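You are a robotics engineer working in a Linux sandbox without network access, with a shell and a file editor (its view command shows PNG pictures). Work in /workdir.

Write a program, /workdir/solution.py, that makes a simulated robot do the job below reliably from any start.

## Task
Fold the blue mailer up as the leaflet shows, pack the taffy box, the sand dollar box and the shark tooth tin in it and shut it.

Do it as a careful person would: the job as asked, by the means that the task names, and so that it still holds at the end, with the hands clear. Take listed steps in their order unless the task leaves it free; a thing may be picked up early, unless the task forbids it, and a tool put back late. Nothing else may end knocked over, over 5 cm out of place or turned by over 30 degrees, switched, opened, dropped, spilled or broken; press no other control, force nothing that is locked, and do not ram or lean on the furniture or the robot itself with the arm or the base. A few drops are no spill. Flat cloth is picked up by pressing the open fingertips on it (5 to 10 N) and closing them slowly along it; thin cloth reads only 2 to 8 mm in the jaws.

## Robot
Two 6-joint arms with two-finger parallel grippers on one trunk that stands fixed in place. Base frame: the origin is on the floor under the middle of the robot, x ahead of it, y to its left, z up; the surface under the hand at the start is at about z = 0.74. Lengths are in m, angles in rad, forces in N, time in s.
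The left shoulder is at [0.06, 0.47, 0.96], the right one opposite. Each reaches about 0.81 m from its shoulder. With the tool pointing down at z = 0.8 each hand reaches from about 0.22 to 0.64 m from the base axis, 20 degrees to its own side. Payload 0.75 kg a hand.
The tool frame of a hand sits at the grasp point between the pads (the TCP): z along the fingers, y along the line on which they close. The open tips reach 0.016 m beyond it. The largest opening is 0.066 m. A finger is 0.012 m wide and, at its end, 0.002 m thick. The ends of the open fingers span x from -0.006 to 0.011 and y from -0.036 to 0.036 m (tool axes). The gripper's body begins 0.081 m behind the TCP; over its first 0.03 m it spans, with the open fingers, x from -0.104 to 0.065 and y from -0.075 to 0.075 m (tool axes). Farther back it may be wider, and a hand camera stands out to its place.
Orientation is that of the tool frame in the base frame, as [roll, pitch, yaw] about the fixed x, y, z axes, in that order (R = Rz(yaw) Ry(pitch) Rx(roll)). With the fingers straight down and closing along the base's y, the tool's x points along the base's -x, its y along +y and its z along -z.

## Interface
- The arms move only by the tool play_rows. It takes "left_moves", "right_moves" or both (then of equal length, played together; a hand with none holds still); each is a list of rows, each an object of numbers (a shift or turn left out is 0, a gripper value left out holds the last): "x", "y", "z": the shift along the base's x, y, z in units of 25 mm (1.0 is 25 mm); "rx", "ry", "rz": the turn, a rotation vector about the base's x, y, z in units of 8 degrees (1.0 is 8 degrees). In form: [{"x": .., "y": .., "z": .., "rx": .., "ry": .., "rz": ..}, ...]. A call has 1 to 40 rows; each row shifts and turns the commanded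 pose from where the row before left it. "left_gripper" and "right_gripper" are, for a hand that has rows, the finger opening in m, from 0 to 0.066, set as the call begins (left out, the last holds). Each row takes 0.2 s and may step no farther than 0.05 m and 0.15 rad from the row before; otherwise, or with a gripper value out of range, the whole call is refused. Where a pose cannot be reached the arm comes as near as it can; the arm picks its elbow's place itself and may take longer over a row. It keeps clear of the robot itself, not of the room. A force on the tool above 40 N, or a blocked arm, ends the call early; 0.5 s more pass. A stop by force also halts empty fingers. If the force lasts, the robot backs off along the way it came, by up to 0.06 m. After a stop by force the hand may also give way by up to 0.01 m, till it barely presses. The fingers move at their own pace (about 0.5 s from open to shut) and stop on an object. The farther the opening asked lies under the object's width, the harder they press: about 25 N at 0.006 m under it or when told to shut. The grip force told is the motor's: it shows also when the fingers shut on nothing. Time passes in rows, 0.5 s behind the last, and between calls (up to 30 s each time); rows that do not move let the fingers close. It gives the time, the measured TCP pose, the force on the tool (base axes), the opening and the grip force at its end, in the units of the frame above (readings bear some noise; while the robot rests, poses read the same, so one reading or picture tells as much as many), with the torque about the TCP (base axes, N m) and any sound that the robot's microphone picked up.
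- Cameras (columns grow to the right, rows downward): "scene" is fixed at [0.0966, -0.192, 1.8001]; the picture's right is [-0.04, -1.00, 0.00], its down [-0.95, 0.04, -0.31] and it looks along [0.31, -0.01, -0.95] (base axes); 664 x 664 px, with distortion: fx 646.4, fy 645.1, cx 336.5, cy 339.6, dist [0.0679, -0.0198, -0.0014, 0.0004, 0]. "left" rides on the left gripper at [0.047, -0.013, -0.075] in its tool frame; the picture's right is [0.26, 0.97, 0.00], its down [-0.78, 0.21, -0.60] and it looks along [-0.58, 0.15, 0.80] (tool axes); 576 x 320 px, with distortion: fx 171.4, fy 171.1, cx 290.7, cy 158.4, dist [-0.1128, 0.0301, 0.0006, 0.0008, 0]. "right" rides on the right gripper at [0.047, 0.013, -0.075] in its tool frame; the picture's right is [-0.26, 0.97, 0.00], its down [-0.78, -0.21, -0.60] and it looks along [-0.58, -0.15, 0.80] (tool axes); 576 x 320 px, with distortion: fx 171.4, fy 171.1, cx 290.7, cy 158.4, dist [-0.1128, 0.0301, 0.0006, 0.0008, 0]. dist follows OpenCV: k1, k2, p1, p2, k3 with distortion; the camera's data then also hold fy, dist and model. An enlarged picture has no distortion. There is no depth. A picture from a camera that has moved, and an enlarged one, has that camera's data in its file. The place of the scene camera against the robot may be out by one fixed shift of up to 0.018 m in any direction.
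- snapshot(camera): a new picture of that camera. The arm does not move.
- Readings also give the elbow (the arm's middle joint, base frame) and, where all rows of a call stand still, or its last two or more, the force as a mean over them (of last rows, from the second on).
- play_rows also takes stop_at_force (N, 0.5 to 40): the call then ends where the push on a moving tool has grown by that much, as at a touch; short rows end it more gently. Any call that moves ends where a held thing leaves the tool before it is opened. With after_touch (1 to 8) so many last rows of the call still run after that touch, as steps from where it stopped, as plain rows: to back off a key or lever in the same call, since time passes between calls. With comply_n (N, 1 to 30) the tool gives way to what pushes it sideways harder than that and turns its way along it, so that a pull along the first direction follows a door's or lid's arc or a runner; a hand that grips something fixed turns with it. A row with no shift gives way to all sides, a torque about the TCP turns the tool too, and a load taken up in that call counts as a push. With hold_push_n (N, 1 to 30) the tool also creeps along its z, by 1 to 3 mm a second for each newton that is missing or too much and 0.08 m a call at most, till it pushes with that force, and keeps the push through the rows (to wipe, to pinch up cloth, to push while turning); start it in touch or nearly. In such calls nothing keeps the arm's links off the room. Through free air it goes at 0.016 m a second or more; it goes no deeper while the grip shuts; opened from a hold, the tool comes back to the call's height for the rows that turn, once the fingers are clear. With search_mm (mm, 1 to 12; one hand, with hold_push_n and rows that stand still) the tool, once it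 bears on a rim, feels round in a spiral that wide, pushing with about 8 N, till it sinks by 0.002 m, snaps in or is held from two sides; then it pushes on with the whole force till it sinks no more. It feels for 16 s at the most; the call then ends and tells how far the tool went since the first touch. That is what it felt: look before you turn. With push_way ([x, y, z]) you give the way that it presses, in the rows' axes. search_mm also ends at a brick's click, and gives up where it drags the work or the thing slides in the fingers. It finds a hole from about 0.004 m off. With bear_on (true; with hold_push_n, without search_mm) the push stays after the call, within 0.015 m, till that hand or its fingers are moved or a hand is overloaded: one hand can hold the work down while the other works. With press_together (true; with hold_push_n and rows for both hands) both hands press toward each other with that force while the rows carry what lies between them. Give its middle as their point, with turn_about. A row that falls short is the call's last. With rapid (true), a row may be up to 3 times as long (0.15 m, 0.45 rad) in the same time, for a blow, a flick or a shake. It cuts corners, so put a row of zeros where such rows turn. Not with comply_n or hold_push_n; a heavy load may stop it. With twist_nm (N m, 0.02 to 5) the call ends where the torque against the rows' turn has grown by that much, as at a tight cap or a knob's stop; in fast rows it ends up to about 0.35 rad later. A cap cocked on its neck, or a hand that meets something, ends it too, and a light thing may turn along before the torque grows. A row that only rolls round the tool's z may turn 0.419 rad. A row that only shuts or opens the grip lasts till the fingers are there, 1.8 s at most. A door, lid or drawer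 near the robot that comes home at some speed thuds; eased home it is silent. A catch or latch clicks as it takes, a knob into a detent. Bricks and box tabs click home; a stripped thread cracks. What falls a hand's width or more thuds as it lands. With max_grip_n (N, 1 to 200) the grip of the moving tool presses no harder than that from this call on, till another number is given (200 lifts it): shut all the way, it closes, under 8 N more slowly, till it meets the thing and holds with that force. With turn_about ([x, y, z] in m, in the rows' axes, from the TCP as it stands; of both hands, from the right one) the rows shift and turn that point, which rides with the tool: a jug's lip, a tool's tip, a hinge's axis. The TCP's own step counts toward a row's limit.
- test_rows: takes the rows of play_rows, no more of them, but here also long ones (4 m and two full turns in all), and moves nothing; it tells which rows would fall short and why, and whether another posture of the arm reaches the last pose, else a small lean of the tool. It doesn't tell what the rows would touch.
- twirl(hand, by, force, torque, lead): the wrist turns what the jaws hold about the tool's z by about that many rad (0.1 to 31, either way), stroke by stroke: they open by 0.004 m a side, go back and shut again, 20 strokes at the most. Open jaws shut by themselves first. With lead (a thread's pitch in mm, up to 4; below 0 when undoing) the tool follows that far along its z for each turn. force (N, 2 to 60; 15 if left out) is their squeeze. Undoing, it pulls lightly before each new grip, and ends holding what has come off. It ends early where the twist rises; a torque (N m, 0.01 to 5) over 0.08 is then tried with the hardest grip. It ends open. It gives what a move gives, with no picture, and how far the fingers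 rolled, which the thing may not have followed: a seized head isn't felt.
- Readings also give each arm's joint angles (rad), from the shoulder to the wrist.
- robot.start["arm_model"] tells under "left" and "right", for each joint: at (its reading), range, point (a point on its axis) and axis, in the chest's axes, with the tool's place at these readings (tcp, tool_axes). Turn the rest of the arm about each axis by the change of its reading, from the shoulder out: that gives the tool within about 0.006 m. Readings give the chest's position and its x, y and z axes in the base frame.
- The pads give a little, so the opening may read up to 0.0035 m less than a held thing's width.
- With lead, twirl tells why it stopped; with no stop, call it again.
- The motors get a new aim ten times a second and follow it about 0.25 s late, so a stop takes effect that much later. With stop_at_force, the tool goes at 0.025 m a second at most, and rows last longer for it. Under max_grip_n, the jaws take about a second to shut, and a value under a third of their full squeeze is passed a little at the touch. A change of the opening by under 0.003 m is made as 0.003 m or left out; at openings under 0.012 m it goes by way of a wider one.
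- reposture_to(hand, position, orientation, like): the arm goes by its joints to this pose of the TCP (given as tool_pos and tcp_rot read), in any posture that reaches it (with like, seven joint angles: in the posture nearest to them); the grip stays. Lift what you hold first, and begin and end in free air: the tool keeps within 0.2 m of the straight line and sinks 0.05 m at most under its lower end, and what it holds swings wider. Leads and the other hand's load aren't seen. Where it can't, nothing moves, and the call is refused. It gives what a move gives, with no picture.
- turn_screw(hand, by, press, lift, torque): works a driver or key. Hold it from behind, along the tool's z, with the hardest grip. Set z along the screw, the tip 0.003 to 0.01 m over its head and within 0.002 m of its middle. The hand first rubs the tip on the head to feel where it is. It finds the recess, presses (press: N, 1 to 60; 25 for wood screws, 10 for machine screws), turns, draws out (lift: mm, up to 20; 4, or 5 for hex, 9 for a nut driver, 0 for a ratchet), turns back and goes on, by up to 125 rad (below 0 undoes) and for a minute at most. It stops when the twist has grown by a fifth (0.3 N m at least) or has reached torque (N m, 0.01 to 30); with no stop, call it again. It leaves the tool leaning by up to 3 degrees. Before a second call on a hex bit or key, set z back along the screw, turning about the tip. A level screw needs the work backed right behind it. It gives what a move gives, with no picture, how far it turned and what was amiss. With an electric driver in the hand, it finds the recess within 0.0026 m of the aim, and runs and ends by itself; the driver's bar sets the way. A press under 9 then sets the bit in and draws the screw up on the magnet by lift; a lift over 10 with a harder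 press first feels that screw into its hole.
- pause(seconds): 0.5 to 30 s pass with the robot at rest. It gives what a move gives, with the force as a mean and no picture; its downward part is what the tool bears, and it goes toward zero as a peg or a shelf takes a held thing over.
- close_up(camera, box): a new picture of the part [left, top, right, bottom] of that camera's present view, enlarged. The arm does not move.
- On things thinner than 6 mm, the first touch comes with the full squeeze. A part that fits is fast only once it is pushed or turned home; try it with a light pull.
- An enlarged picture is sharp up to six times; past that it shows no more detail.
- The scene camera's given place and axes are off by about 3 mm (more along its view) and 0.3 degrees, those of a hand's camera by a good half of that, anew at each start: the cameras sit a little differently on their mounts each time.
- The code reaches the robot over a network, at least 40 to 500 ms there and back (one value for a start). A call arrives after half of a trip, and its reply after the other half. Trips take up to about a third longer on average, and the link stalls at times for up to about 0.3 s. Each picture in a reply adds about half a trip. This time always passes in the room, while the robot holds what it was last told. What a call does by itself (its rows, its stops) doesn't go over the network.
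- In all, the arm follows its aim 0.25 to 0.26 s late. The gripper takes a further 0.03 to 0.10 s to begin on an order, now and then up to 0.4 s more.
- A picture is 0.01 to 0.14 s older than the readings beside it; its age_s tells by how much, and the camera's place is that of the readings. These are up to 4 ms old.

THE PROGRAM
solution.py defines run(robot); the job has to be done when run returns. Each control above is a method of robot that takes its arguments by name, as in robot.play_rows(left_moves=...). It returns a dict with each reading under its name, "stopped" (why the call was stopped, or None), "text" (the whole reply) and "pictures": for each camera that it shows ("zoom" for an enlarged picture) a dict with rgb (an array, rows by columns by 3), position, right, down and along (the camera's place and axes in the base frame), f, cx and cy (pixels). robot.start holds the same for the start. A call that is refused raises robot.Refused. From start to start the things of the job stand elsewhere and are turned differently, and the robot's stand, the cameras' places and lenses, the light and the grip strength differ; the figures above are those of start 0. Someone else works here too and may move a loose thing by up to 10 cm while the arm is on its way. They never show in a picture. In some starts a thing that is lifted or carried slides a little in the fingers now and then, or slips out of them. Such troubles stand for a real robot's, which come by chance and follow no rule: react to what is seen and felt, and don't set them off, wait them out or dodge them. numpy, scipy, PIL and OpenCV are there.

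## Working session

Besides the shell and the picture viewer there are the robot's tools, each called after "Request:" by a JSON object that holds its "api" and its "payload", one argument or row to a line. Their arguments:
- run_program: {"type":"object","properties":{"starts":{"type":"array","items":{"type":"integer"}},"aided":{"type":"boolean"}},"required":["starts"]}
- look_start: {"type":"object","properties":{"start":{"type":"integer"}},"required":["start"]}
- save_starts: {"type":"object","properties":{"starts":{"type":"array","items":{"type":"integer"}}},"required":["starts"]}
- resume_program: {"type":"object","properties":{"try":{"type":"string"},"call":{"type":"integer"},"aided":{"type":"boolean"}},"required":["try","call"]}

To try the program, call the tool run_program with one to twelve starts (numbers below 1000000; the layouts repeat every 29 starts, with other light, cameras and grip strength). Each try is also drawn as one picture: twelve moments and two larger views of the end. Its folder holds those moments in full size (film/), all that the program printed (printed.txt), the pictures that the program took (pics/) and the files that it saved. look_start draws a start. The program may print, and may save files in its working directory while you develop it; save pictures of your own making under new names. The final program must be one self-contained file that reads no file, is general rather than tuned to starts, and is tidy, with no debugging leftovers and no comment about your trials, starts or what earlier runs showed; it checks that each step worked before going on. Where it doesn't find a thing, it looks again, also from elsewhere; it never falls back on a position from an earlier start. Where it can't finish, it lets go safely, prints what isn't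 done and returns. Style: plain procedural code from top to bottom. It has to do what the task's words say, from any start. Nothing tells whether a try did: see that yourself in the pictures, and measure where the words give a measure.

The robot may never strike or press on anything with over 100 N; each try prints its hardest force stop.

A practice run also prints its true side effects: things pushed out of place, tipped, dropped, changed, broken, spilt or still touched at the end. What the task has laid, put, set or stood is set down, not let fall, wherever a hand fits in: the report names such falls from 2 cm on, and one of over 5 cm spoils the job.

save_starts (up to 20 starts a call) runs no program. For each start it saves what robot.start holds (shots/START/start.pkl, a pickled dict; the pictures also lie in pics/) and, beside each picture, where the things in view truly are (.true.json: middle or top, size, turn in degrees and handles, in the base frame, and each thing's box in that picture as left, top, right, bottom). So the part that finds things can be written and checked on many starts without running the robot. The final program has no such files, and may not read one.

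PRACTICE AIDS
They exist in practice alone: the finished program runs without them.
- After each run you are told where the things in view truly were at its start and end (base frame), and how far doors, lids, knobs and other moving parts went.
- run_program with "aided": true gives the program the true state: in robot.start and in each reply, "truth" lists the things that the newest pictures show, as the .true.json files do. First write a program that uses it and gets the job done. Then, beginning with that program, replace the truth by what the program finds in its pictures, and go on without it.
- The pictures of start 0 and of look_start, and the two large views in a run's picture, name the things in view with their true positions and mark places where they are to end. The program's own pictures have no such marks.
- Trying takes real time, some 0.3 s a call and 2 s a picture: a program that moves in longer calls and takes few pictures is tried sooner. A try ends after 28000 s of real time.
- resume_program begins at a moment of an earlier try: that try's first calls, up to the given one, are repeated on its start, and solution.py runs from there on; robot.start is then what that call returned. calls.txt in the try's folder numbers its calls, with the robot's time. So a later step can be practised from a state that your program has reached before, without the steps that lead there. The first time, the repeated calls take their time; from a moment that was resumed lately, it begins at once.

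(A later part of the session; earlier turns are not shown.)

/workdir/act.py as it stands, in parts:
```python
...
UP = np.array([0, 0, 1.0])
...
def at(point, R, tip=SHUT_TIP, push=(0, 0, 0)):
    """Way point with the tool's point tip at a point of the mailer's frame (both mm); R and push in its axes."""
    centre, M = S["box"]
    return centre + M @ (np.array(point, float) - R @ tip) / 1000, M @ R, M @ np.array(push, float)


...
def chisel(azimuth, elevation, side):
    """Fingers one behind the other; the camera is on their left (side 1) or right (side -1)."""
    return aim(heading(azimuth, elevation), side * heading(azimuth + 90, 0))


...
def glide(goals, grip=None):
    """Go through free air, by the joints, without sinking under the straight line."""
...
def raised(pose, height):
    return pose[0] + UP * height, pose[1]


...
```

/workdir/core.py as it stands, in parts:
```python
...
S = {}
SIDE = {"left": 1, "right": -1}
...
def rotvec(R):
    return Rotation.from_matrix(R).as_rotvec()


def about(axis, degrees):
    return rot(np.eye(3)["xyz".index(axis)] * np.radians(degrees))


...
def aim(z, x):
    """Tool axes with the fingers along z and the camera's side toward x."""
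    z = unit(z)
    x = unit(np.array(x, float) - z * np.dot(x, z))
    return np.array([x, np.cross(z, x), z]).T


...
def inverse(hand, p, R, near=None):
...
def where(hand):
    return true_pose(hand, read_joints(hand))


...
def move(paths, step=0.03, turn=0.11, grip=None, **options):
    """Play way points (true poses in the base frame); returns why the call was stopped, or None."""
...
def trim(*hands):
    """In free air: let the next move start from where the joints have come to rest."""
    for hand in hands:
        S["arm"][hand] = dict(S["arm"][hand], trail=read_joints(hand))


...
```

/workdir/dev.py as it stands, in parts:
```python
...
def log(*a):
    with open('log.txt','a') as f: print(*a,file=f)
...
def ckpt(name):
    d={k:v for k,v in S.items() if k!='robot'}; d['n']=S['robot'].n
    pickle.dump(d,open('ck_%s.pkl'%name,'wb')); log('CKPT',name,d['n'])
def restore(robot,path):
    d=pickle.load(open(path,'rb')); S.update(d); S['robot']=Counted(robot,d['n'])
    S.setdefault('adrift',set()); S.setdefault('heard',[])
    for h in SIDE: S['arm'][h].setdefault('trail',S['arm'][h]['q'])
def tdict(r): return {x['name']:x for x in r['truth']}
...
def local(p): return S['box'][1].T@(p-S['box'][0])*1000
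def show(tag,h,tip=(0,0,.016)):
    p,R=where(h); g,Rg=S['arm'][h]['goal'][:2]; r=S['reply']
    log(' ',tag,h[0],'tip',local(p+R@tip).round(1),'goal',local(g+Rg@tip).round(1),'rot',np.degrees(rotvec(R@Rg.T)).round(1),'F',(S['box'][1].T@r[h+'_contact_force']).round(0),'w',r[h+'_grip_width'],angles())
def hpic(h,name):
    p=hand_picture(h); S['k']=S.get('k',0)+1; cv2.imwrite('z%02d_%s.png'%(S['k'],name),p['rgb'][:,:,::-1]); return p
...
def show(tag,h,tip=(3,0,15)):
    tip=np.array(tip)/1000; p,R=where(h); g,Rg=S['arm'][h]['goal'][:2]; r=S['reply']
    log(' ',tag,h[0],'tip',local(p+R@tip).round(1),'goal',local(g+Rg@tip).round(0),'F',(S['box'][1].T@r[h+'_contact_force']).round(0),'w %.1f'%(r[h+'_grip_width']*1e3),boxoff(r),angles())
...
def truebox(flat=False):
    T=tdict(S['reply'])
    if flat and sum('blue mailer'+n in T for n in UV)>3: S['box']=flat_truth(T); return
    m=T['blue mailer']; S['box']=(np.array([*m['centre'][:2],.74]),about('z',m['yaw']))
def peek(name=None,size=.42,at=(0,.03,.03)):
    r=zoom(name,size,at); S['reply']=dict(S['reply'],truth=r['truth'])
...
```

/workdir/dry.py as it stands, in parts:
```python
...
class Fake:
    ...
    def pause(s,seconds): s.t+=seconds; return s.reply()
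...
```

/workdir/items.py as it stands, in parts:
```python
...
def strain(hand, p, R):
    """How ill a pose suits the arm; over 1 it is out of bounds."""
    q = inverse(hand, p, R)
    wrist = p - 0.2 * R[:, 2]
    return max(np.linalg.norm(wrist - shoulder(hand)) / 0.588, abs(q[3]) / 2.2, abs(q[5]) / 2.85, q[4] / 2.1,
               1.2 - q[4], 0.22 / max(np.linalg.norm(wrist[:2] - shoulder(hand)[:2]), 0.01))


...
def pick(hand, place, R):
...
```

```bash
cd /workdir && cat see.py dev.py geo.py dry.py mk V L; cat e19.py; cat e7.py; cat e4.py
```

```text
HALF=np.array([(12,-109.5),(85,-109.5),(87,-107.3),(107,-105.8),(131.8,-91.2),(131.8,-58.8),(128,-54.7),(118,-54.7),(135,-53),(147.2,-53),(147.2,-49.3),(208.8,-45.5),(208.8,-10),(208.8,10),(208.8,45.5),(147.2,49.3),(147.2,53),(135,53),(131.8,58.8),(131.8,91.2),(107,105.8),(92,107),(92.5,116.5),(101.5,123),(109,131),(119.5,145),(125.6,154.5),(125.6,185),(77.8,202.5),(72.3,211),(72.3,239),(70.5,246.5),(65.7,254),(58,258.8),(50,260.3),(0,260.3)])/1000
SKIP={1,5,6,7,9,12,15,17,21,28}
def outline(step=.004):
    P=[];T=[]
    for i in range(len(HALF)-1):
        if i in SKIP: continue
        a,b=HALF[i],HALF[i+1]; L=np.linalg.norm(b-a); n=max(1,int(L/step))
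        for t in (np.arange(n)+.5)/n:
            p=a+(b-a)*t; d=(b-a)/L; o=np.array([d[1],-d[0]])
            P+=[[p[0],p[1],.003],[-p[0],p[1],.003]]; T+=[[o[0],o[1],0],[-o[0],o[1],0]]
    return np.array(P),np.array(T)
OP,ON=outline()
def blueness(rgb):
    f=rgb.astype(np.float32); return f[...,2]-f[...,0], (f[...,2]-f[...,0])/(f[...,2]+f[...,0]+30)
def moved(c,x):
    Q=rot(x[3:6]); d=dict(c); d['position']=c['position']+x[:3]
    for k in ('right','down','along'): d[k]=Q@c[k]
    return d
def edges(c,sig,rel,P,N,rng):
    q=project(c,P); z=(P-c['position'])@c['along']; T=np.cross(N,[0,0,1.])
    t=project(c,P+T*1e-3)-q; n=np.stack([t[:,1],-t[:,0]],1); n/=np.linalg.norm(n,axis=1,keepdims=True)+1e-12
    n*=np.sign(((project(c,P+N*1e-3)-q)*n).sum(1))[:,None]
    H,W=sig.shape; d=P-c['position']
    ok=(z>.02)&(np.linalg.norm(d,axis=1)<z*2.9)&(q[:,0]>4)&(q[:,0]<W-5)&(q[:,1]>4)&(q[:,1]<H-5)
    s=np.arange(-rng-3,rng+3.01,.5); X=q[:,None]+s[None,:,None]*n[:,None]
    A=map_coordinates(sig,[X[...,1],X[...,0]],order=1,mode='nearest'); B=map_coordinates(rel,[X[...,1],X[...,0]],order=1,mode='nearest')
    g=A[:,4:-8]-A[:,8:-4]; g=np.where((B[:,:-12]>.15)&(B[:,12:]<-.08),g,0)
    k=g.argmax(1); i=np.arange(len(P)); ok&=(g[i,k]>15)&(k>0)&(k<g.shape[1]-1)
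    k=np.clip(k,1,g.shape[1]-2); a,b,cc=g[i,k-1],g[i,k],g[i,k+1]
    off=s[6:-6][k]+np.clip(.5*(a-cc)/(a-2*b+cc-1e-6),-.5,.5)*.5
    return ok,q+off[:,None]*n,n
def fit_cam(c,rgb,P,N):
    sig,rel=blueness(rgb); x=np.zeros(6)
    for rng in (25,18,12,7,4,3,3):
        ok,Q,n=edges(moved(c,x),sig,rel,P,N,rng)
        if ok.sum()<30: return None
        f=lambda x:np.r_[((project(moved(c,x),P[ok])-Q[ok])*n[ok]).sum(1),x[:3]*30,x[3:]*5]
        s=least_squares(f,x,loss='cauchy',f_scale=rng/8); x=s.x
    r=f(x)[:-6]
    return (ok,Q[ok],n[ok]) if np.median(abs(r))<.5 and ok.sum()>60 else None
PRIOR=np.r_[np.radians([.5,.7,.7,3,3,3]),[.001]*3,np.radians([.2]*3),[.002]*3,np.radians([.2]*3)]
def home(h): return np.array([.36,.36*SIDE[h],.98]),DOWN
def calibrate():
    c,M=S['box']; P=OP@M.T+c; N=ON@M.T; rng=np.random.default_rng(1); S['views']={}
    for h in SIDE:
        s=SIDE[h]; V=[]
        while len(V)<9:
            p=c+M@[rng.uniform(-.1,.1)-s*.04,rng.uniform(-.04,.12),rng.uniform(.05,.12)]
            R=about('z',-s*rng.uniform(-15,85)); t=rng.uniform(0,40); a=rng.uniform(0,2*np.pi)
            R=rot(np.radians(t)*np.array([np.cos(a),np.sin(a),0]))@R@DOWN
            q=inverse(h,p,R)
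            if q[2]<.3 or q[4]<.45 or q[4]>2 or abs(q[3])>1.4 or abs(q[5])>2.3 or (p-.2*R[:,2])[0]<.28: continue
            move({h:[(p,R)]*2}); pic=hand_picture(h); f=fit_cam(hand_camera(pic),pic['rgb'],P,N)
            if f: V.append((pic,P[f[0]],f[1],f[2]))
        move({h:[(p+[0,0,.08],R),home(h)]})
        F=lambda e:np.concatenate([((project(hand_camera(pic,e),X)-Q)*n).sum(1)*.5 for pic,X,Q,n in V]+[e/PRIOR*.5])
        r=least_squares(F,np.zeros(18),loss='soft_l1',f_scale=.5,x_scale=PRIOR); S['error'][h]=e=r.x
        log(h,'cal rms',np.median(abs(r.fun))*2,np.degrees(e[:6]).round(1),(e[6:9]*1e3).round(1),np.degrees(e[9:12]).round(2),(e[12:15]*1e3).round(1),np.degrees(e[15:]).round(2))
        rest_here(h,S['arm'][h]['command'])
import pickle, os
np.set_printoptions(precision=4,suppress=True,linewidth=200)
def log(*a):
    with open('log.txt','a') as f: print(*a,file=f)
class Counted:
    def __init__(s,r,n=0): s.r=r; s.n=n; s.start=r.start; s.Refused=r.Refused; s.last=None
    def __getattr__(s,k):
        f=getattr(s.r,k)
        def g(**kw):
            s.n+=1; r=f(**kw); s.last=r
            if r.get('stopped'): log('  STOP call',s.n,r['stopped'][:110])
            for line in r.get('text','').split('\n'):
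                if any(w in line.lower() for w in ('sound','click','heard','thud','microph')): log('  TEXT',s.n,line[:140])
            for q in r:
                if 'out of reach' in q: log('  SHORT call',s.n,q[:5],r[q])
            return r
        return g
def ckpt(name):
    d={k:v for k,v in S.items() if k!='robot'}; d['n']=S['robot'].n
    pickle.dump(d,open('ck_%s.pkl'%name,'wb')); log('CKPT',name,d['n'])
def restore(robot,path):
    d=pickle.load(open(path,'rb')); S.update(d); S['robot']=Counted(robot,d['n'])
    S.setdefault('adrift',set()); S.setdefault('heard',[])
    for h in SIDE: S['arm'][h].setdefault('trail',S['arm'][h]['q'])
def tdict(r): return {x['name']:x for x in r['truth']}
UV={'':(0,0),' right inner wall':(181.3,0),' left inner wall':(-181.3,0),' right wall top':(149.8,0),' left wall top':(-149.8,0),' right outer wall':(117.4,0),' left outer wall':(-117.4,0),' left front ear':(-107.3,-79.1),' right front ear':(107.3,-79.1),' left back ear':(-107.3,79.1),' right back ear':(107.3,79.1)}
def flat_truth(T):
    k=[n for n in UV if 'blue mailer'+n in T and T['blue mailer'+n]['centre'][2]<.7445 and abs(T['blue mailer'+n].get('now',0))<3]
    if len(k)<3: m=T['blue mailer']; return np.array([*m['centre'][:2],.74]),about('z',m['yaw'])
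    A=np.array([UV[n] for n in k])/1000@[1,1j]; B=np.array([T['blue mailer'+n]['centre'][:2] for n in k])@[1,1j]
    a=np.angle(((B-B.mean())*np.conj(A-A.mean())).sum()); c=B.mean()-A.mean()*np.exp(1j*a)
    return np.array([c.real,c.imag,.74]),about('z',np.degrees(a))
SHORT={'front wall':'F','back wall':'B','lid':'Lid','tuck flap':'Tuck'}
for s_,n_ in (('l','left'),('r','right')):
    for a_,b_ in (('front ear','FE'),('back ear','BE'),('outer wall','O'),('wall top','T'),('inner wall','I'),('lid wing','W')): SHORT[n_+' '+a_]=s_+b_
def zoom(name=None,size=.42,at=(0,.03,.03),keepbox=False):
    c=S['scene']; P=S['box'][0]+S['box'][1]@at; q=project(c,P); h=min(331,max(size/2*c['f']/np.linalg.norm(P-c['position']),20))
    q=np.clip(q,h,664-h)
    r=S['robot'].close_up(camera='scene',box=[int(q[0]-h),int(q[1]-h),int(q[0]+h),int(q[1]+h)])
    if name: S['k']=S.get('k',0)+1; cv2.imwrite('z%02d_%s.png'%(S['k'],name),r['pictures']['zoom']['rgb'][:,:,::-1])
    T=tdict(r); A={SHORT[n[12:]]:t['now'] for n,t in T.items() if 'now' in t and n[12:] in SHORT}; S['tang']=A; S['T']=T
    m=T.get('blue mailer'); s=''
    if m:
        d=S['box'][1].T@(np.array(m['centre'])-S['box'][0])*1000; y=(m['yaw']-np.degrees(rotvec(S['box'][1])[2])+180)%360-180
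        s='box d(%.0f %.0f %.0f) yaw %.0f tilt %s'%(*d,y,m['tilt'])
    log(name,s,' '.join('%s=%.0f'%(k,v) for k,v in sorted(A.items()) if abs(v)>.5))
    return r
def local(p): return S['box'][1].T@(p-S['box'][0])*1000
def show(tag,h,tip=(0,0,.016)):
    p,R=where(h); g,Rg=S['arm'][h]['goal'][:2]; r=S['reply']
    log(' ',tag,h[0],'tip',local(p+R@tip).round(1),'goal',local(g+Rg@tip).round(1),'rot',np.degrees(rotvec(R@Rg.T)).round(1),'F',(S['box'][1].T@r[h+'_contact_force']).round(0),'w',r[h+'_grip_width'],angles())
def hpic(h,name):
    p=hand_picture(h); S['k']=S.get('k',0)+1; cv2.imwrite('z%02d_%s.png'%(S['k'],name),p['rgb'][:,:,::-1]); return p
def jerr(h):
    a=S['arm'][h]; qc=inverse(h,*a['command'],near=a['q'])
    log('   jerr',h[0],np.degrees(read_joints(h)-qc).round(2),'way',a['way'].round(1),'q',np.degrees(a['q']).round(0))
def rebox():
    S['box']=flat_truth(S['T'])

def angles(r=None):
    T=tdict(r or S['reply']); A={SHORT[n[12:]]:t['now'] for n,t in T.items() if 'now' in t and n[12:] in SHORT}
    return ' '.join(('%s=%.0f' if abs(v)>10 else '%s=%.1f')%(k,v) for k,v in sorted(A.items()) if abs(v)>.9)
def show(tag,h,tip=(3,0,15)):
    tip=np.array(tip)/1000; p,R=where(h); g,Rg=S['arm'][h]['goal'][:2]; r=S['reply']
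    log(' ',tag,h[0],'tip',local(p+R@tip).round(1),'goal',local(g+Rg@tip).round(0),'F',(S['box'][1].T@r[h+'_contact_force']).round(0),'w %.1f'%(r[h+'_grip_width']*1e3),boxoff(r),angles())
def boxoff(r):
    m=tdict(r).get('blue mailer')
    if not m: return ''
    d=local(np.array(m['centre'])); y=(m['yaw']-np.degrees(rotvec(S['box'][1])[2])+180)%360-180
    return 'box(%.0f %.0f %.0f y%.0f t%s)'%(*d,y,m['tilt'])
def truebox(flat=False):
    T=tdict(S['reply'])
    if flat and sum('blue mailer'+n in T for n in UV)>3: S['box']=flat_truth(T); return
    m=T['blue mailer']; S['box']=(np.array([*m['centre'][:2],.74]),about('z',m['yaw']))
def peek(name=None,size=.42,at=(0,.03,.03)):
    r=zoom(name,size,at); S['reply']=dict(S['reply'],truth=r['truth'])
def state(tag,A=None):
    P={h:(*where(h),S['reply'][h+'_grip_width']) for h in SIDE}; log('   ',tag,judge(P,A))

def look():
    peek(None); truebox(True)
def fine(tag,h,n):
    T=tdict(S['reply']); A={SHORT[k[12:]]:t['now'] for k,t in T.items() if 'now' in t and k[12:] in SHORT}; r=S['reply']
    v=[A.get(n+k,np.nan) for k in ('O','T','I','FE','BE')]
    log(' ',tag,tip_at(h).round(1),'F',(S['box'][1].T@r[h+'_contact_force']).round(0),'w %.1f f %.0f'%(r[h+'_grip_width']*1e3,r[h+'_finger_force']),'O %.1f T %.1f I %.1f ears %.1f %.1f'%tuple(v),'sum %.1f'%sum(v[:3]),boxoff(r)); return v[1]
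# offline geometry: hand hulls, clearance
from scipy.spatial import ConvexHull
def _box(x,y,z): return np.array([[a,b,c] for a in x for b in y for c in z],float)
def hand_parts(hand,w):
    o=w*500; P={}
    for s,n in ((1,'f+'),(-1,'f-')):
        P[n]=np.r_[_box((-2,9),(s*o,s*(o+1.5)),(16,)),_box((-18,24),(s*(o+3),s*(o+23)),(-33,)),_box((-28,30),(s*(o+6),s*(o+31)),(-62,-78))]
    P['rail']=_box((-30,30),(-75,75),(-81,-111))
    y=-13*SIDE[hand]; P['cam']=_box((30,65),(y-12,y+12),(-72,-105))
    P['dummy']=np.r_[_box((-104,-60),(-22,22),(-88,-125)),_box((-30,),(-22,22),(-110,-150))]
    P['wrist']=_box((-30,30),(-35,35),(-111,-235))
    return {k:v/1000 for k,v in P.items()}
def _dense(V):
    H=ConvexHull(V); E={tuple(sorted((s[i],s[(i+1)%3]))) for s in H.simplices for i in range(3)}
    return np.concatenate([V[a]+np.linspace(0,1,max(2,int(np.linalg.norm(V[a]-V[b])/.006)))[:,None]*(V[b]-V[a]) for a,b in E]),H.equations
_C={}
def hand_shape(hand,w):
    k=(hand,round(w,3))
    if k not in _C: _C[k]={n:_dense(V) for n,V in hand_parts(hand,w).items()}
    return _C[k]
def placed(shape,p,R):
    return {n:(X@R.T+p,np.c_[E[:,:3]@R.T,E[:,3]-E[:,:3]@R.T@p]) for n,(X,E) in shape.items()}
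def gap(A,B):
    best=(9,'')
    for a,(X,E) in A.items():
        for b,(Y,F) in B.items():
            if np.linalg.norm(X.mean(0)-Y.mean(0))>.3: continue
            d=min((X@F[:,:3].T+F[:,3]).max(1).min(),(Y@E[:,:3].T+E[:,3]).max(1).min())
            if d<best[0]: best=(d,a+'/'+b)
    return best
def panels(A):
    """convex panels (mailer frame, m) for hinge angles A (dev short names)"""
    out={}
    def add(n,T,poly): out[n]=np.array([T[0]@np.array([u,v,w])+T[1] for u,v in poly for w in (0,3)])/1000
    def turn(T,axis,pivot,deg):
        R=about(axis,deg); c=np.array(pivot,float); return T[0]@R,T[0]@(c-R@c)+T[1]
    I=(np.eye(3),np.zeros(3)); g=lambda k:A.get(k,0); rect=lambda a,b,c,d:[(a,c),(b,c),(b,d),(a,d)]
    add('base',I,rect(-88,88,-51.5,51.5))
    F=turn(I,'x',(0,-51.5,1.5),-g('F')); add('F',F,rect(-85,85,-109.5,-51.5))
    B=turn(I,'x',(0,51.5,1.5),g('B')); add('B',B,rect(-85,85,51.5,109.5))
    L=turn(B,'x',(0,109.5,1.5),g('Lid')); add('Lid',L,rect(-77,77,109.5,209.1))
    K=turn(L,'x',(0,209.1,1.5),g('Tuck')); add('Tuck',K,[(-72,209),(72,209),(72,242),(55,260),(-55,260),(-72,242)])
    for s,n in ((1,'r'),(-1,'l')):
        m=lambda poly:[(s*u,v) for u,v in poly]
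        ear=[(84.8,54.7),(128,54.7),(131.8,58.8),(131.8,91.2),(107,105.8),(84.8,107.3)]
        add(n+'BE',turn(B,'y',(s*84.8,0,1.5),-s*g(n+'BE')),m(ear)); add(n+'FE',turn(F,'y',(s*84.8,0,1.5),-s*g(n+'FE')),m([(u,-v) for u,v in ear]))
        add(n+'W',turn(L,'y',(s*77,0,1.5),-s*g(n+'W')),m([(77,112),(92.5,116.5),(109,131),(125.6,154.5),(125.6,185),(77,202.5)]))
        O=turn(I,'y',(s*88.3,0,1.5),-s*g(n+'O')); add(n+'O',O,m(rect(88.3,146.3,-53,53)))
        T=turn(O,'y',(s*146.3,0,1.5),-s*g(n+'T')); add(n+'T',T,m(rect(146.3,153.1,-49,49)))
        N=turn(T,'y',(s*153.1,0,1.5),-s*g(n+'I')); add(n+'I',N,m([(153.1,-49),(208.8,-45.5),(208.8,45.5),(153.1,49)]))
    return out
def box_shape(A,box): return placed({n:_dense(V) for n,V in panels(A).items()},*box)
def draw(shapes,centre,views=((0,0),(90,0),(0,90)),size=420,span=.6):
    ims=[]
    for az,el in views:
        C=about('x',90-el).T@about('z',az).T@centre[1].T; im=np.full((size,size,3),255,np.uint8); Fs=[]
        for sh,col in shapes:
            for n,(X,E) in sh.items():
                Y=(X-centre[0])@C.T; Fs.append((Y[:,2].mean(),cv2.convexHull(np.int32(np.c_[Y[:,0],-Y[:,1]]*size/span+[size/2,size*(.5 if el>60 else .75)])),col))
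        for _,H,col in sorted(Fs,key=lambda f:f[0]):
            o=im.copy(); cv2.fillPoly(o,[H],col); im=cv2.addWeighted(o,.5,im,.5,0); cv2.polylines(im,[H],True,(0,0,0),1)
        ims.append(im)
    return np.hstack(ims)
def judge(poses,A=None,skip=()):
    """poses {hand:(p,R,width)} -> text with joints and clearances (mm)"""
    sh={h:placed(hand_shape(h,v[2]),v[0],v[1]) for h,v in poses.items()}; t=[]
    for h,v in poses.items():
        q=inverse(h,v[0],v[1]); d=np.linalg.norm(v[0]-.2*v[1][:,2]-shoulder(h))
        X=np.concatenate([x for n,(x,e) in sh[h].items() if n[0]!='f'])
        s='%s q=%s reach %.3f low %.0f xmin %.0f'%(h[0],np.degrees(q).round().astype(int),d,(X[:,2].min()-.74)*1e3,X[:,0].min()*1e3)
        if A is not None:
            g=gap(sh[h],{k:x for k,x in box_shape(A,S['box']).items() if k not in skip and k!='base'}); s+=' box %.0f %s'%(g[0]*1e3,g[1])
        t.append(s)
    if len(sh)==2: g=gap(*sh.values()); t.append('hands %.0f %s'%(g[0]*1e3,g[1]))
    return ' | '.join(t)
def picture(poses,A,**k):
    return draw([(placed(hand_shape(h,v[2]),v[0],v[1]),(80,80,255) if h=='left' else (80,200,80)) for h,v in poses.items()]+[(box_shape(A,S['box']),(220,150,60))],S['box'],**k)
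# dry run of solution.py on an ideal robot: reports joint limits, reach, hand-to-hand gaps.  usage: python3 dry.py [ckpt]
import sys,os,pickle,numpy as np
os.makedirs('/tmp/dry',exist_ok=True); src=open('/workdir/solution.py').read(); geo=open('/workdir/geo.py').read(); os.chdir('/tmp/dry'); open('log.txt','w').close()
G={}; exec(src,G)
if 'hand_shape' not in G: exec(geo,G)
from scipy.spatial.transform import Rotation
class Fake:
    Refused=RuntimeError
    def __init__(s): s.start={}; s.ready=False; s.t=0; s.n=0
    def init(s,S):
        s.S=S; s.cmd={h:S['arm'][h]['command'] for h in G['SIDE']}; s.q={h:S['arm'][h]['q'].copy() for h in G['SIDE']}; s.base=dict(S['reply']); s.w={h:s.base[h+'_grip_width'] for h in G['SIDE']}; s.start=s.reply()
    def reply(s):
        r=dict(s.base,stopped=None)
        for h,sg in G['SIDE'].items():
            p,R=G['forward'](h,s.q[h]); q=s.q[h].copy(); q[[0,3,5]]*=-sg
            r[h+'_tool_pos']=p; r[h+'_tcp_rot']=Rotation.from_matrix(R).as_euler('xyz'); r[h+'_joint angles']=np.insert(q,2,0); r[h+'_grip_width']=s.w[h]
        return r
    def check(s,bad,hs):
        for h in hs:
            q=s.q[h]; p,R=s.cmd[h]; d=np.linalg.norm(p-.2*R[:,2]-G['shoulder'](h))
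            for i in range(6):
                if not G['Q_LOW'][i]+.1<q[i]<G['Q_HIGH'][i]-.1: bad[h[0]+' q%d'%(i+1)]=int(np.degrees(q[i]))
            if abs(q[4])<.2: bad[h[0]+' q5~0']=int(np.degrees(q[4]))
            if d>.592: bad[h[0]+' reach']=round(d,3)
        P={h:G['true_pose'](h,s.q[h]) for h in G['SIDE']}; sh={h:G['placed'](G['hand_shape'](h,s.w[h]),*P[h]) for h in P}
        if np.linalg.norm(P['left'][0]-P['right'][0])<.3:
            g=G['gap'](*sh.values())
            if g[0]*1e3<bad.get('gap',(8,))[0]: bad['gap']=(int(g[0]*1e3),g[1])
        for h in hs:
            X=np.concatenate([x for n,(x,e) in sh[h].items() if n[0]!='f'])
            if X[:,2].min()<.748: bad[h[0]+' low']=int((X[:,2].min()-.74)*1e3)
            if X[:,0].min()<.18 and abs(P[h][0][1])<.3: bad[h[0]+' xmin']=int(X[:,0].min()*1e3)
            if s.S.get('dryA'):
                g=G['gap']({k:v for k,v in sh[h].items() if k[0]!='f'},G['box_shape'](s.S['dryA'],s.S['box']))
                if g[0]*1e3<bad.get(h[0]+' box',(4,))[0]: bad[h[0]+' box']=(int(g[0]*1e3),g[1])
    def play_rows(s,**k):
        hs=[h for h in G['SIDE'] if h+'_moves' in k]; bad={}; n=len(k[hs[0]+'_moves']); s.t+=.2*n+.7; s.n+=1
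        for h in hs: s.w[h]=k.get(h+'_gripper',s.w[h])
        for i in range(n):
            for h in hs:
                r=k[h+'_moves'][i]; p,R=s.cmd[h]; s.cmd[h]=p+.025*np.array([r.get(a,0) for a in 'xyz']),G['rot'](np.radians(8)*np.array([r.get('r'+a,0) for a in 'xyz']))@R
                s.q[h]=G['inverse'](h,*s.cmd[h],near=s.q[h])
            s.check(bad,hs)
        for h in hs:
            a=s.S['arm'][h]; s.q[h]=s.q[h]+G['lag'](h,s.q[h],np.zeros(6))
        if bad:
            import traceback; st=[f.name+':'+str(f.lineno) for f in traceback.extract_stack() if f.name not in('<module>','play_rows','g','move')]
            print(s.n,st[-2:],bad)
        return s.reply()
    def reposture_to(s,hand,position,orientation,like):
        s.cmd[hand]=np.array(position),Rotation.from_euler('xyz',orientation).as_matrix(); s.q[hand]=G['inverse'](hand,*s.cmd[hand]); s.t+=3; return s.reply()
    def pause(s,seconds): s.t+=seconds; return s.reply()
    def close_up(s,**k): return dict(truth=s.base.get('truth',[]),pictures={'zoom':{'rgb':np.zeros((4,4,3),np.uint8)}})
F=Fake(); r0=G['restore']
def restore(robot,path): r0(robot,path); robot.init(G['S'])
G['give']=lambda *a:np.zeros(6); G['restore']=restore; G['truebox']=lambda *a,**k:None
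G['run'](F); print('dry: calls',F.n,'time %.0f'%F.t)
#!/bin/bash
cd /workdir; cat "$@" > solution.py; python3 -m py_compile solution.py
#!/bin/bash
cd /workdir; D=$(./L); cat $D/log.txt | tail -${3:-200}; grep -A12 Traceback $D/printed.txt | tail -8; ls $D/z*.png >/dev/null 2>&1 && python3 mont.py ${1:-3} ${2:-400} $D/z*.png
#!/bin/bash
ls -d /workdir/runs/* | sort -V | tail -${1:-1} | head -1
def lidangle():
    look(); A=S['tang']; return A.get('B',89)+A.get('Lid',-25)
def run(robot):
    restore(robot,'/workdir/runs/048_start219/ck_H.pkl'); S['reply']=robot.start
    S['dryA']=dict(F=89,B=89,Lid=60,Tuck=100,lW=100,rW=100,rO=90,rT=90,rI=90,lO=90,lT=90,lI=90,lFE=90,rFE=90,lBE=90,rBE=90)
    lower_lid('left',62); lid=lidangle(); ckpt('Lo')
    tuck_in('left',lid if lid>100 else 120,S['tang'].get('Tuck',64)); peek('in',.35,(0,0,.08)); ckpt('In')
    rise('right'); wait(20); peek('end',.25,(0,0,.05))
def run(robot):
    restore(robot,'/workdir/runs/018_start219/ck_A.pkl'); S['reply']=robot.start
    for goal in ((np.array([.39,.0,.74]),about('z',-135)),(np.array([.39,.04,.74]),about('z',180))):
      for k in range(2):
        peek(None,.7); truebox(True); c,M=S['box']; sp=rotvec(goal[1]@M.T); log(c,np.degrees(sp))
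        if abs(sp[2])<.03 and np.linalg.norm(c-goal[0])<.008: break
        f=min(1,.9/abs(sp[2])); g=(goal[0],rot(sp*f)@M); Mm=rot(sp*f/2)@M
        C=np.array([(0,-90),(0,100),(0,170),(120,0),(-120,0),(110,-80),(-110,-80),(105,80),(-105,80),(60,150),(-60,150)])
        W=C@Mm[:2,:2].T
        drag({h:C[np.argmin(np.linalg.norm(W-[-10,130*SIDE[h]],axis=1))] for h in SIDE},g)
    peek('A',.9); truebox(True); log(S['box'][0]); ckpt('A')
def run(robot):
    begin(Counted(robot)); T=tdict(robot.start)['blue mailer']; S['box']=(np.array([*T['centre'][:2],.74]),about('z',T['yaw']))
    for h in SIDE: swing(h,*home(h))
    S['box']=flat_truth(tdict(zoom('start',.5)))
    calibrate(); ckpt('cal')
    H=lean(0,65,[0,-1,0]); L=lean(180,45,[0,-1,0]); tip=(0,-34,16)
    move({'left':[at((-20,0,60),H),at((-20,0,12),H)],'right':[at((222,25,80),L,tip),at((222,25,10),L,tip)]},grip={'left':0,'right':.066})
    show('pre','left'); show('pre','right',np.array(tip)/1000)
    for w in (6,3,1,-1):
        move({'left':[at((-20,0,w),H)],'right':[at((222,25,w+2),L,tip)]}); show('dn','left'); show('dn','right',np.array(tip)/1000)
    for u,w in ((215,0),(210,0),(207,0),(205,0),(205,4),(205,8),(204,14),(195,14),(185,30),(165,50)):
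        move({'right':[at((u,25,w),L,tip)]},step=.003); show('go','right',np.array(tip)/1000)
        if u<=207: zoom('%d_%d'%(u,w),.16,(.18,.0,.02))
```

```bash
cd /workdir && ls runs | tail -12; ls runs/047_start219; ls shots; ls shots/219 shots/219/pics; cat shots/219/pics/*scene.true.json | head -120
```

```text
039_start219
040_start219
041_start219
042_start219
043_start219
044_start219
045_start219
046_start219
047_start219
048_start219
049_start219
050_start219
calls.txt
ck_H.pkl
ck_In.pkl
ck_K.pkl
ck_Lo.pkl
ck_Wg.pkl
film
film.png
log.txt
pics
printed.txt
solution.py
z05_wings.png
z06_low.png
z07_in.png
z08_end.png
0
1
10
103
11
12
125
13
132
14
15
154
16
161
17
18
183
19
190
2
20
21
212
219
22
23
24
241
248
25
26
27
28
3
38
4
45
5
6
67
7
74
8
9
96
shots/219:
pics
start.pkl

shots/219/pics:
000_left.json
000_left.png
000_left.true.json
000_right.json
000_right.png
000_right.true.json
000_scene.json
000_scene.png
000_scene.true.json
{"time_s": 0.0, "things": [{"name": "blue mailer", "centre": [0.371, -0.011, 0.741], "size": [0.176, 0.103, 0.003], "yaw": -85.0, "tilt": 0, "foot_top_z": [0.74, 0.743], "box": [206, 302, 295, 368]}, {"name": "taffy box", "centre": [0.487, 0.23, 0.748], "size": [0.11, 0.045, 0.016], "yaw": 107.0, "tilt": 0, "foot_top_z": [0.74, 0.756], "box": [245, 242, 291, 274]}, {"name": "blue mailer inside", "top": [0.375, -0.011, 0.743], "size": [0.132, 0.076], "yaw": -85.0}, {"name": "sand dollar box", "centre": [0.391, -0.309, 0.748], "size": [0.052, 0.052, 0.016], "yaw": -140.0, "tilt": 0, "foot_top_z": [0.74, 0.756], "box": [294, 415, 341, 456]}, {"name": "shark tooth tin", "centre": [0.523, -0.211, 0.748], "size": [0.053, 0.053, 0.016], "yaw": 101.0, "tilt": 0, "foot_top_z": [0.74, 0.756], "box": [353, 361, 386, 387]}, {"name": "blue mailer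 left wall top", "centre": [0.359, 0.138, 0.741], "moves": "turns", "axis": [1.0, 0.08, 0.0], "pivot": [0.359, 0.135, 0.741], "now": -0.0, "shut_open": [90.0, 0.0], "box": [197, 286, 244, 300]}, {"name": "blue mailer left outer wall", "centre": [0.362, 0.106, 0.741], "moves": "turns", "axis": [1.0, 0.08, 0.0], "pivot": [0.364, 0.077, 0.741], "now": -0.0, "shut_open": [90.0, 0.0], "box": [196, 287, 256, 316]}, {"name": "blue mailer left back ear", "centre": [0.441, 0.103, 0.741], "handles": [[0.436, 0.119, 0.741]], "moves": "turns", "axis": [1.0, 0.08, 0.0], "pivot": [0.445, 0.08, 0.741], "now": 0.0, "shut_open": [90.0, 0.0], "box": [251, 286, 283, 302]}, {"name": "blue mailer left inner wall", "centre": [0.356, 0.17, 0.741], "handles": [[0.354, 0.19, 0.741]], "moves": "turns", "axis": [1.0, 0.08, 0.0], "pivot": [0.359, 0.141, 0.741], "now": -0.0, "shut_open": [90.0, 0.0], "box": [190, 274, 243, 298]}, {"name": "blue mailer left front ear", "centre": [0.284, 0.089, 0.741], "handles": [[0.286, 0.106, 0.741]], "moves": "turns", "axis": [1.0, 0.08, 0.0], "pivot": [0.283, 0.067, 0.741], "now": -0.0, "shut_open": [90.0, 0.0], "box": [175, 305, 205, 324]}, {"name": "blue mailer left lid wing", "centre": [0.522, 0.1, 0.741], "handles": [[0.531, 0.121, 0.741]], "moves": "turns", "axis": [1.0, 0.08, 0.0], "pivot": [0.522, 0.079, 0.741], "now": 0.0, "shut_open": [90.0, 0.0], "box": [286, 276, 327, 297]}, {"name": "blue mailer back wall", "centre": [0.452, -0.004, 0.741], "moves": "turns", "axis": [0.08, -1.0, 0.0], "pivot": [0.423, -0.007, 0.741], "now": -0.0, "shut_open": [90.0, 0.0], "box": [257, 295, 323, 350]}, {"name": "blue mailer front wall", "centre": [0.292, -0.018, 0.741], "moves": "turns", "axis": [-0.08, 1.0, 0.0], "pivot": [0.32, -0.015, 0.741], "now": 0.0, "shut_open":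 [90.0, 0.0], "box": [177, 316, 239, 378]}, {"name": "blue mailer lid", "centre": [0.53, 0.002, 0.741], "moves": "turns", "axis": [0.08, -1.0, 0.0], "pivot": [0.481, -0.002, 0.741], "now": -0.0, "shut_open": [90.0, 0.0], "box": [286, 285, 368, 339]}, {"name": "blue mailer right front ear", "centre": [0.302, -0.125, 0.741], "handles": [[0.307, -0.141, 0.741]], "moves": "turns", "axis": [-1.0, -0.08, 0.0], "pivot": [0.298, -0.103, 0.741], "now": -0.0, "shut_open": [90.0, 0.0], "box": [207, 367, 246, 391]}, {"name": "blue mailer right wall top", "centre": [0.384, -0.16, 0.741], "moves": "turns", "axis": [-1.0, -0.08, 0.0], "pivot": [0.384, -0.157, 0.741], "now": -0.0, "shut_open": [90.0, 0.0], "box": [253, 369, 308, 390]}]}
```

```bash
cd /workdir && cat > e20.py <<'EOF'
def pack(name, hand, place, yaw, u, floor):
    s = -SIDE[hand]
    tilt = 0 if floor < 10 else 12
    want = chisel(90 + 90 * s, 90 - tilt, s)
    want = aim(want[:, 2], (-s, 0, 0))
    want = S['box'][1] @ want
    opts = [about('z', yaw + k - np.degrees(rotvec(S['box'][1])[2])) @ want for k in ((0, 180) if floor < 10 else (0, 90, 180, 270))]
    R = min(opts, key=lambda R: abs(inverse(hand, np.r_[place, .76], R)[5]) + 10 * (strain(hand, np.r_[place, .76], R) > 1))
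    log(name, np.degrees(inverse(hand, np.r_[place, .76], R)).round())
    pick(hand, place, R)
    R = S['box'][1].T @ want
    move({hand: [raised(where(hand), 0.06)]})
    glide({hand: at((170 * s, -45, 85), R)})
    move({hand: [at((u, -45, 82), R), at((u, -12, 72), R), at((u, -4, floor + 30), R)]}, step=0.02); show('over', hand)
    trim(hand)
    move({hand: [at((u, 0, floor + 8), R), at((u, 0, floor + 5), R, push=-UP)]}, step=0.005); show('down', hand)
    w = S['reply'][hand + '_grip_width']
    move({hand: [at((u, 0, floor + 6), R)] * 3}, grip={hand: w + 0.007}, max_grip_n=200); show('open', hand)
    move({hand: [at((u, 0, floor + 25), R), at((u, -8, 72), R), at((u, -45, 85), R), at((170 * s, -45, 90), R)]}, step=0.015); show('out', hand)
    t = tdict(S['reply']).get(name); log(name, t and (local(np.array(t['centre'])).round(), t['yaw'], t['tilt']))
def run(robot):
    restore(robot,'/workdir/runs/047_start219/ck_Wg.pkl'); S['reply']=robot.start
    S['dryA']=dict(F=89,B=89,Lid=-27,Tuck=60,lW=100,rW=100,rO=90,rT=90,rI=90,lO=90,lT=90,lI=90,lFE=90,rFE=90,lBE=90,rBE=90)
    glide({'right': at((230,-45,150), chisel(180,80,1)), 'left': at((-230,-45,150), chisel(0,80,-1))})
    peek('a',1.0); truebox(); T=S['T']
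    if 'taffy box' not in T: T={n:dict(centre=c,yaw=90) for n,c in (('taffy box',(.42,.42)),('sand dollar box',(.343,-.431)),('shark tooth tin',(.462,-.433)))}
    for name,hand,u,floor in (('taffy box','left',0,3),('sand dollar box','right',-29,19),('shark tooth tin','right',29,19)):
        t=T[name]; pack(name,hand,t['centre'][:2],t['yaw'] if name[1]!='h' else -90,u,floor)
    peek('packed',.3,(0,0,.04)); ckpt('Pk'); hpic('left','l'); hpic('right','r')
EOF
./mk core.py dev.py see.py geo.py act.py items.py fold.py lid.py e20.py; python3 dry.py; cat /tmp/dry/log.txt | grep -E "^(taffy|sand|shark)"
```

```text
9 ['pack:967', 'order:164'] {'l box': (2, 'rail/Tuck')}
10 ['pack:969', 'order:164'] {'l box': (0, 'rail/Lid')}
11 ['pack:971', 'order:164'] {'l box': (2, 'rail/Lid')}
12 ['pack:972', 'order:164'] {'l box': (-1, 'rail/Tuck')}
20 ['pack:967', 'order:164'] {'r box': (0, 'rail/Tuck')}
21 ['pack:969', 'order:164'] {'r box': (-2, 'rail/Tuck')}
23 ['pack:972', 'order:164'] {'r box': (-7, 'rail/Tuck')}
31 ['pack:967', 'order:164'] {'r box': (-4, 'rail/rW')}
32 ['pack:969', 'order:164'] {'r box': (-14, 'rail/rW')}
33 ['pack:971', 'order:164'] {'r box': (-14, 'rail/rW')}
34 ['pack:972', 'order:164'] {'r box': (-5, 'rail/Tuck')}
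taffy box [ -8.  26. 118.   0.  36.  82.]
taffy box None
sand dollar box [  7.  23. 126.   2.  43.   5.]
sand dollar box (array([435., -36.,   8.]), -180.0, 0)
shark tooth tin [ 5. 37. 97.  1. 58.  4.]
shark tooth tin (array([437.,  83.,   8.]), 75.0, 0)Traceback (most recent call last):
  File "/workdir/dry.py", line 57, in <module>
    G['run'](F); print('dry: calls',F.n,'time %.0f'%F.t)
    ~~~~~~~~^^^
  File "<string>", line 982, in run
  File "<string>", line 307, in hpic
  File "<string>", line 231, in hand_picture
  File "<string>", line 262, in __getattr__
AttributeError: 'Fake' object has no attribute 'snapshot'
```

```bash
cd /workdir && python3 mont.py 6 300 $(for i in 0 1 2 3 4 5 6 7 8 9 10 11 12 13 14 15 16 17 18 19 20 21 22 23 24 25 26 27 28 96; do echo shots/$i/pics/000_scene.png; done); cat mont.py
```

```text
import sys,cv2,numpy as np,glob
# mont.py cols size files...
c=int(sys.argv[1]); s=int(sys.argv[2]); ims=[]
for f in sys.argv[3:]:
    i=cv2.imread(f); k=s/i.shape[1]; i=cv2.resize(i,(s,int(i.shape[0]*k)),interpolation=cv2.INTER_AREA if k<1 else cv2.INTER_CUBIC)
    cv2.putText(i,f.split('/')[-1][:-4],(4,16),0,.55,(0,0,0),3); cv2.putText(i,f.split('/')[-1][:-4],(4,16),0,.55,(255,255,255),1); ims.append(i)
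rows=[]
for r in range(0,len(ims),c):
    g=ims[r:r+c]; h=max(i.shape[0] for i in g); R=np.zeros((h,s*c,3),np.uint8)
    for j,i in enumerate(g): R[:i.shape[0],j*s:j*s+s]=i
    rows.append(R)
cv2.imwrite('/workdir/m0.png',np.vstack(rows))
```

View /workdir/m0.png

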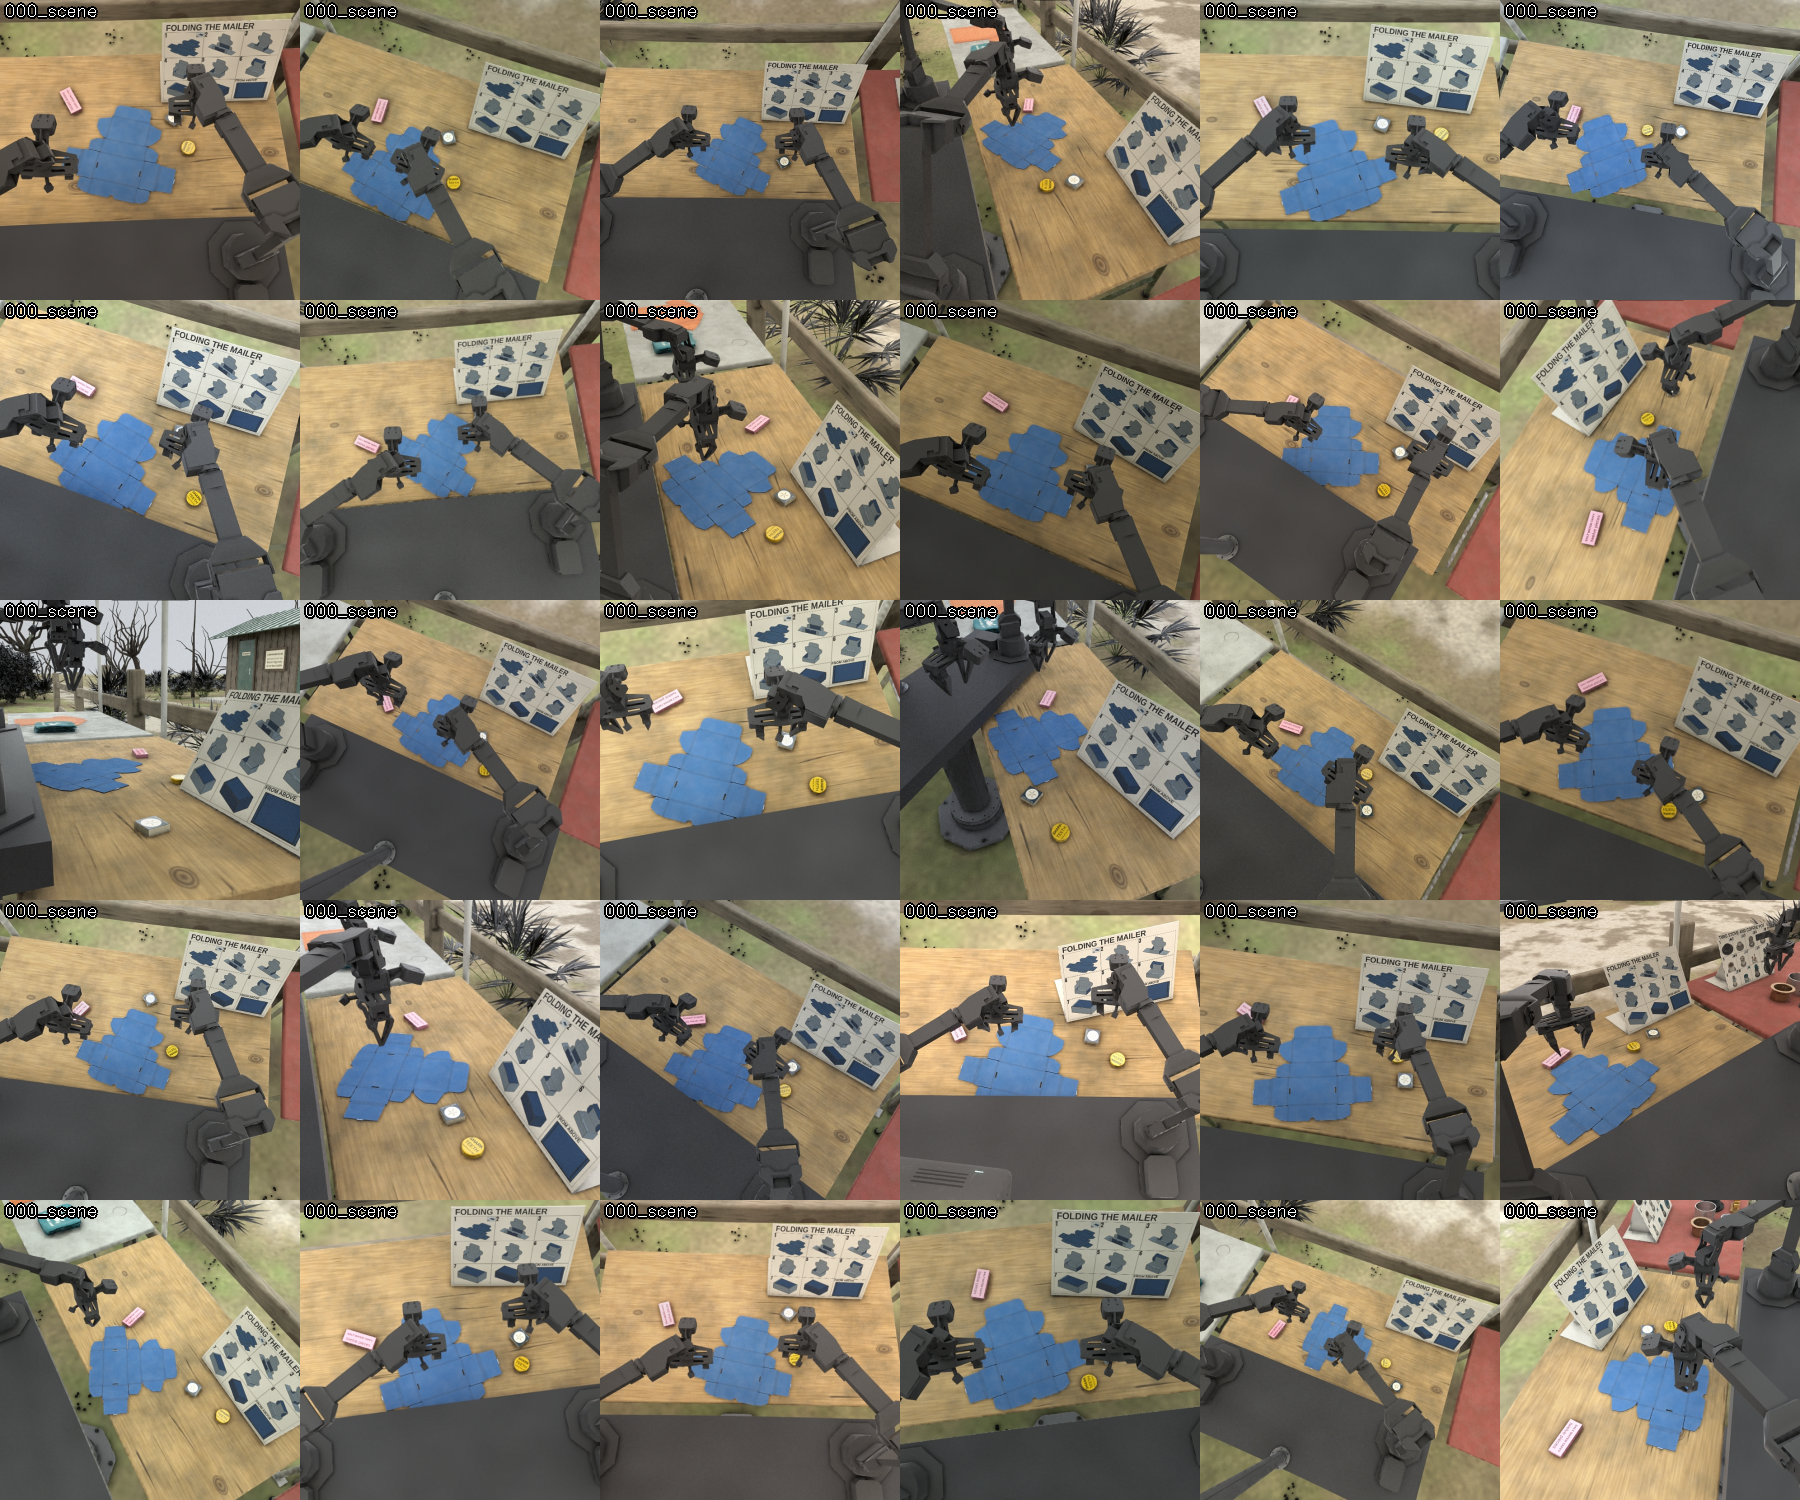

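```bash
cd /workdir && python3 - <<'EOF'
s=open('e20.py').read()
s=s.replace("tilt = 0 if floor < 10 else 12","tilt = 7 if u * s < 0 else 0")
s=s.replace("[at((u, -45, 82), R), at((u, -12, 72), R), at((u, -4, floor + 30), R)]","[at((u, -50, 80), R), at((u, -20, 70), R), at((u, -8, floor + 25), R)]")
s=s.replace("at((u, 0, floor + 8), R), at((u, 0, floor + 5), R, push=-UP)","at((u, -2, floor + 9), R), at((u, -1, floor + 5), R, push=-UP)")
s=s.replace("at((u, 0, floor + 6), R)","at((u, -1, floor + 6), R)")
s=s.replace("[at((u, 0, floor + 25), R), at((u, -8, 72), R), at((u, -45, 85), R), at((170 * s, -45, 90), R)]","[at((u, -2, floor + 19), R), at((u, -15, 66), R), at((u, -50, 80), R), at((170 * s, -50, 90), R)]")
s=s.replace("(170 * s, -45, 85)","(170 * s, -50, 85)")
open('e20.py','w').write(s)
s=open('dry.py').read()
s=s.replace("    def pause(s,seconds)","    def snapshot(s,camera): raise SystemExit('snapshot at call %d time %.0f'%(s.n,s.t))\n    def pause(s,seconds)")
open('dry.py','w').write(s)
EOF
./mk core.py dev.py see.py geo.py act.py items.py fold.py lid.py e20.py; python3 dry.py
```

```text
10 ['pack:969', 'order:164'] {'l box': (0, 'rail/Lid')}
11 ['pack:971', 'order:164'] {'l box': (3, 'rail/Lid')}
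12 ['pack:972', 'order:164'] {'l box': (3, 'rail/Tuck')}
21 ['pack:969', 'order:164'] {'r box': (0, 'rail/Tuck')}
23 ['pack:972', 'order:164'] {'r box': (-3, 'rail/Tuck')}
32 ['pack:969', 'order:164'] {'r box': (0, 'rail/Tuck')}
34 ['pack:972', 'order:164'] {'r box': (-1, 'rail/Tuck')}snapshot at call 34 time 89
```

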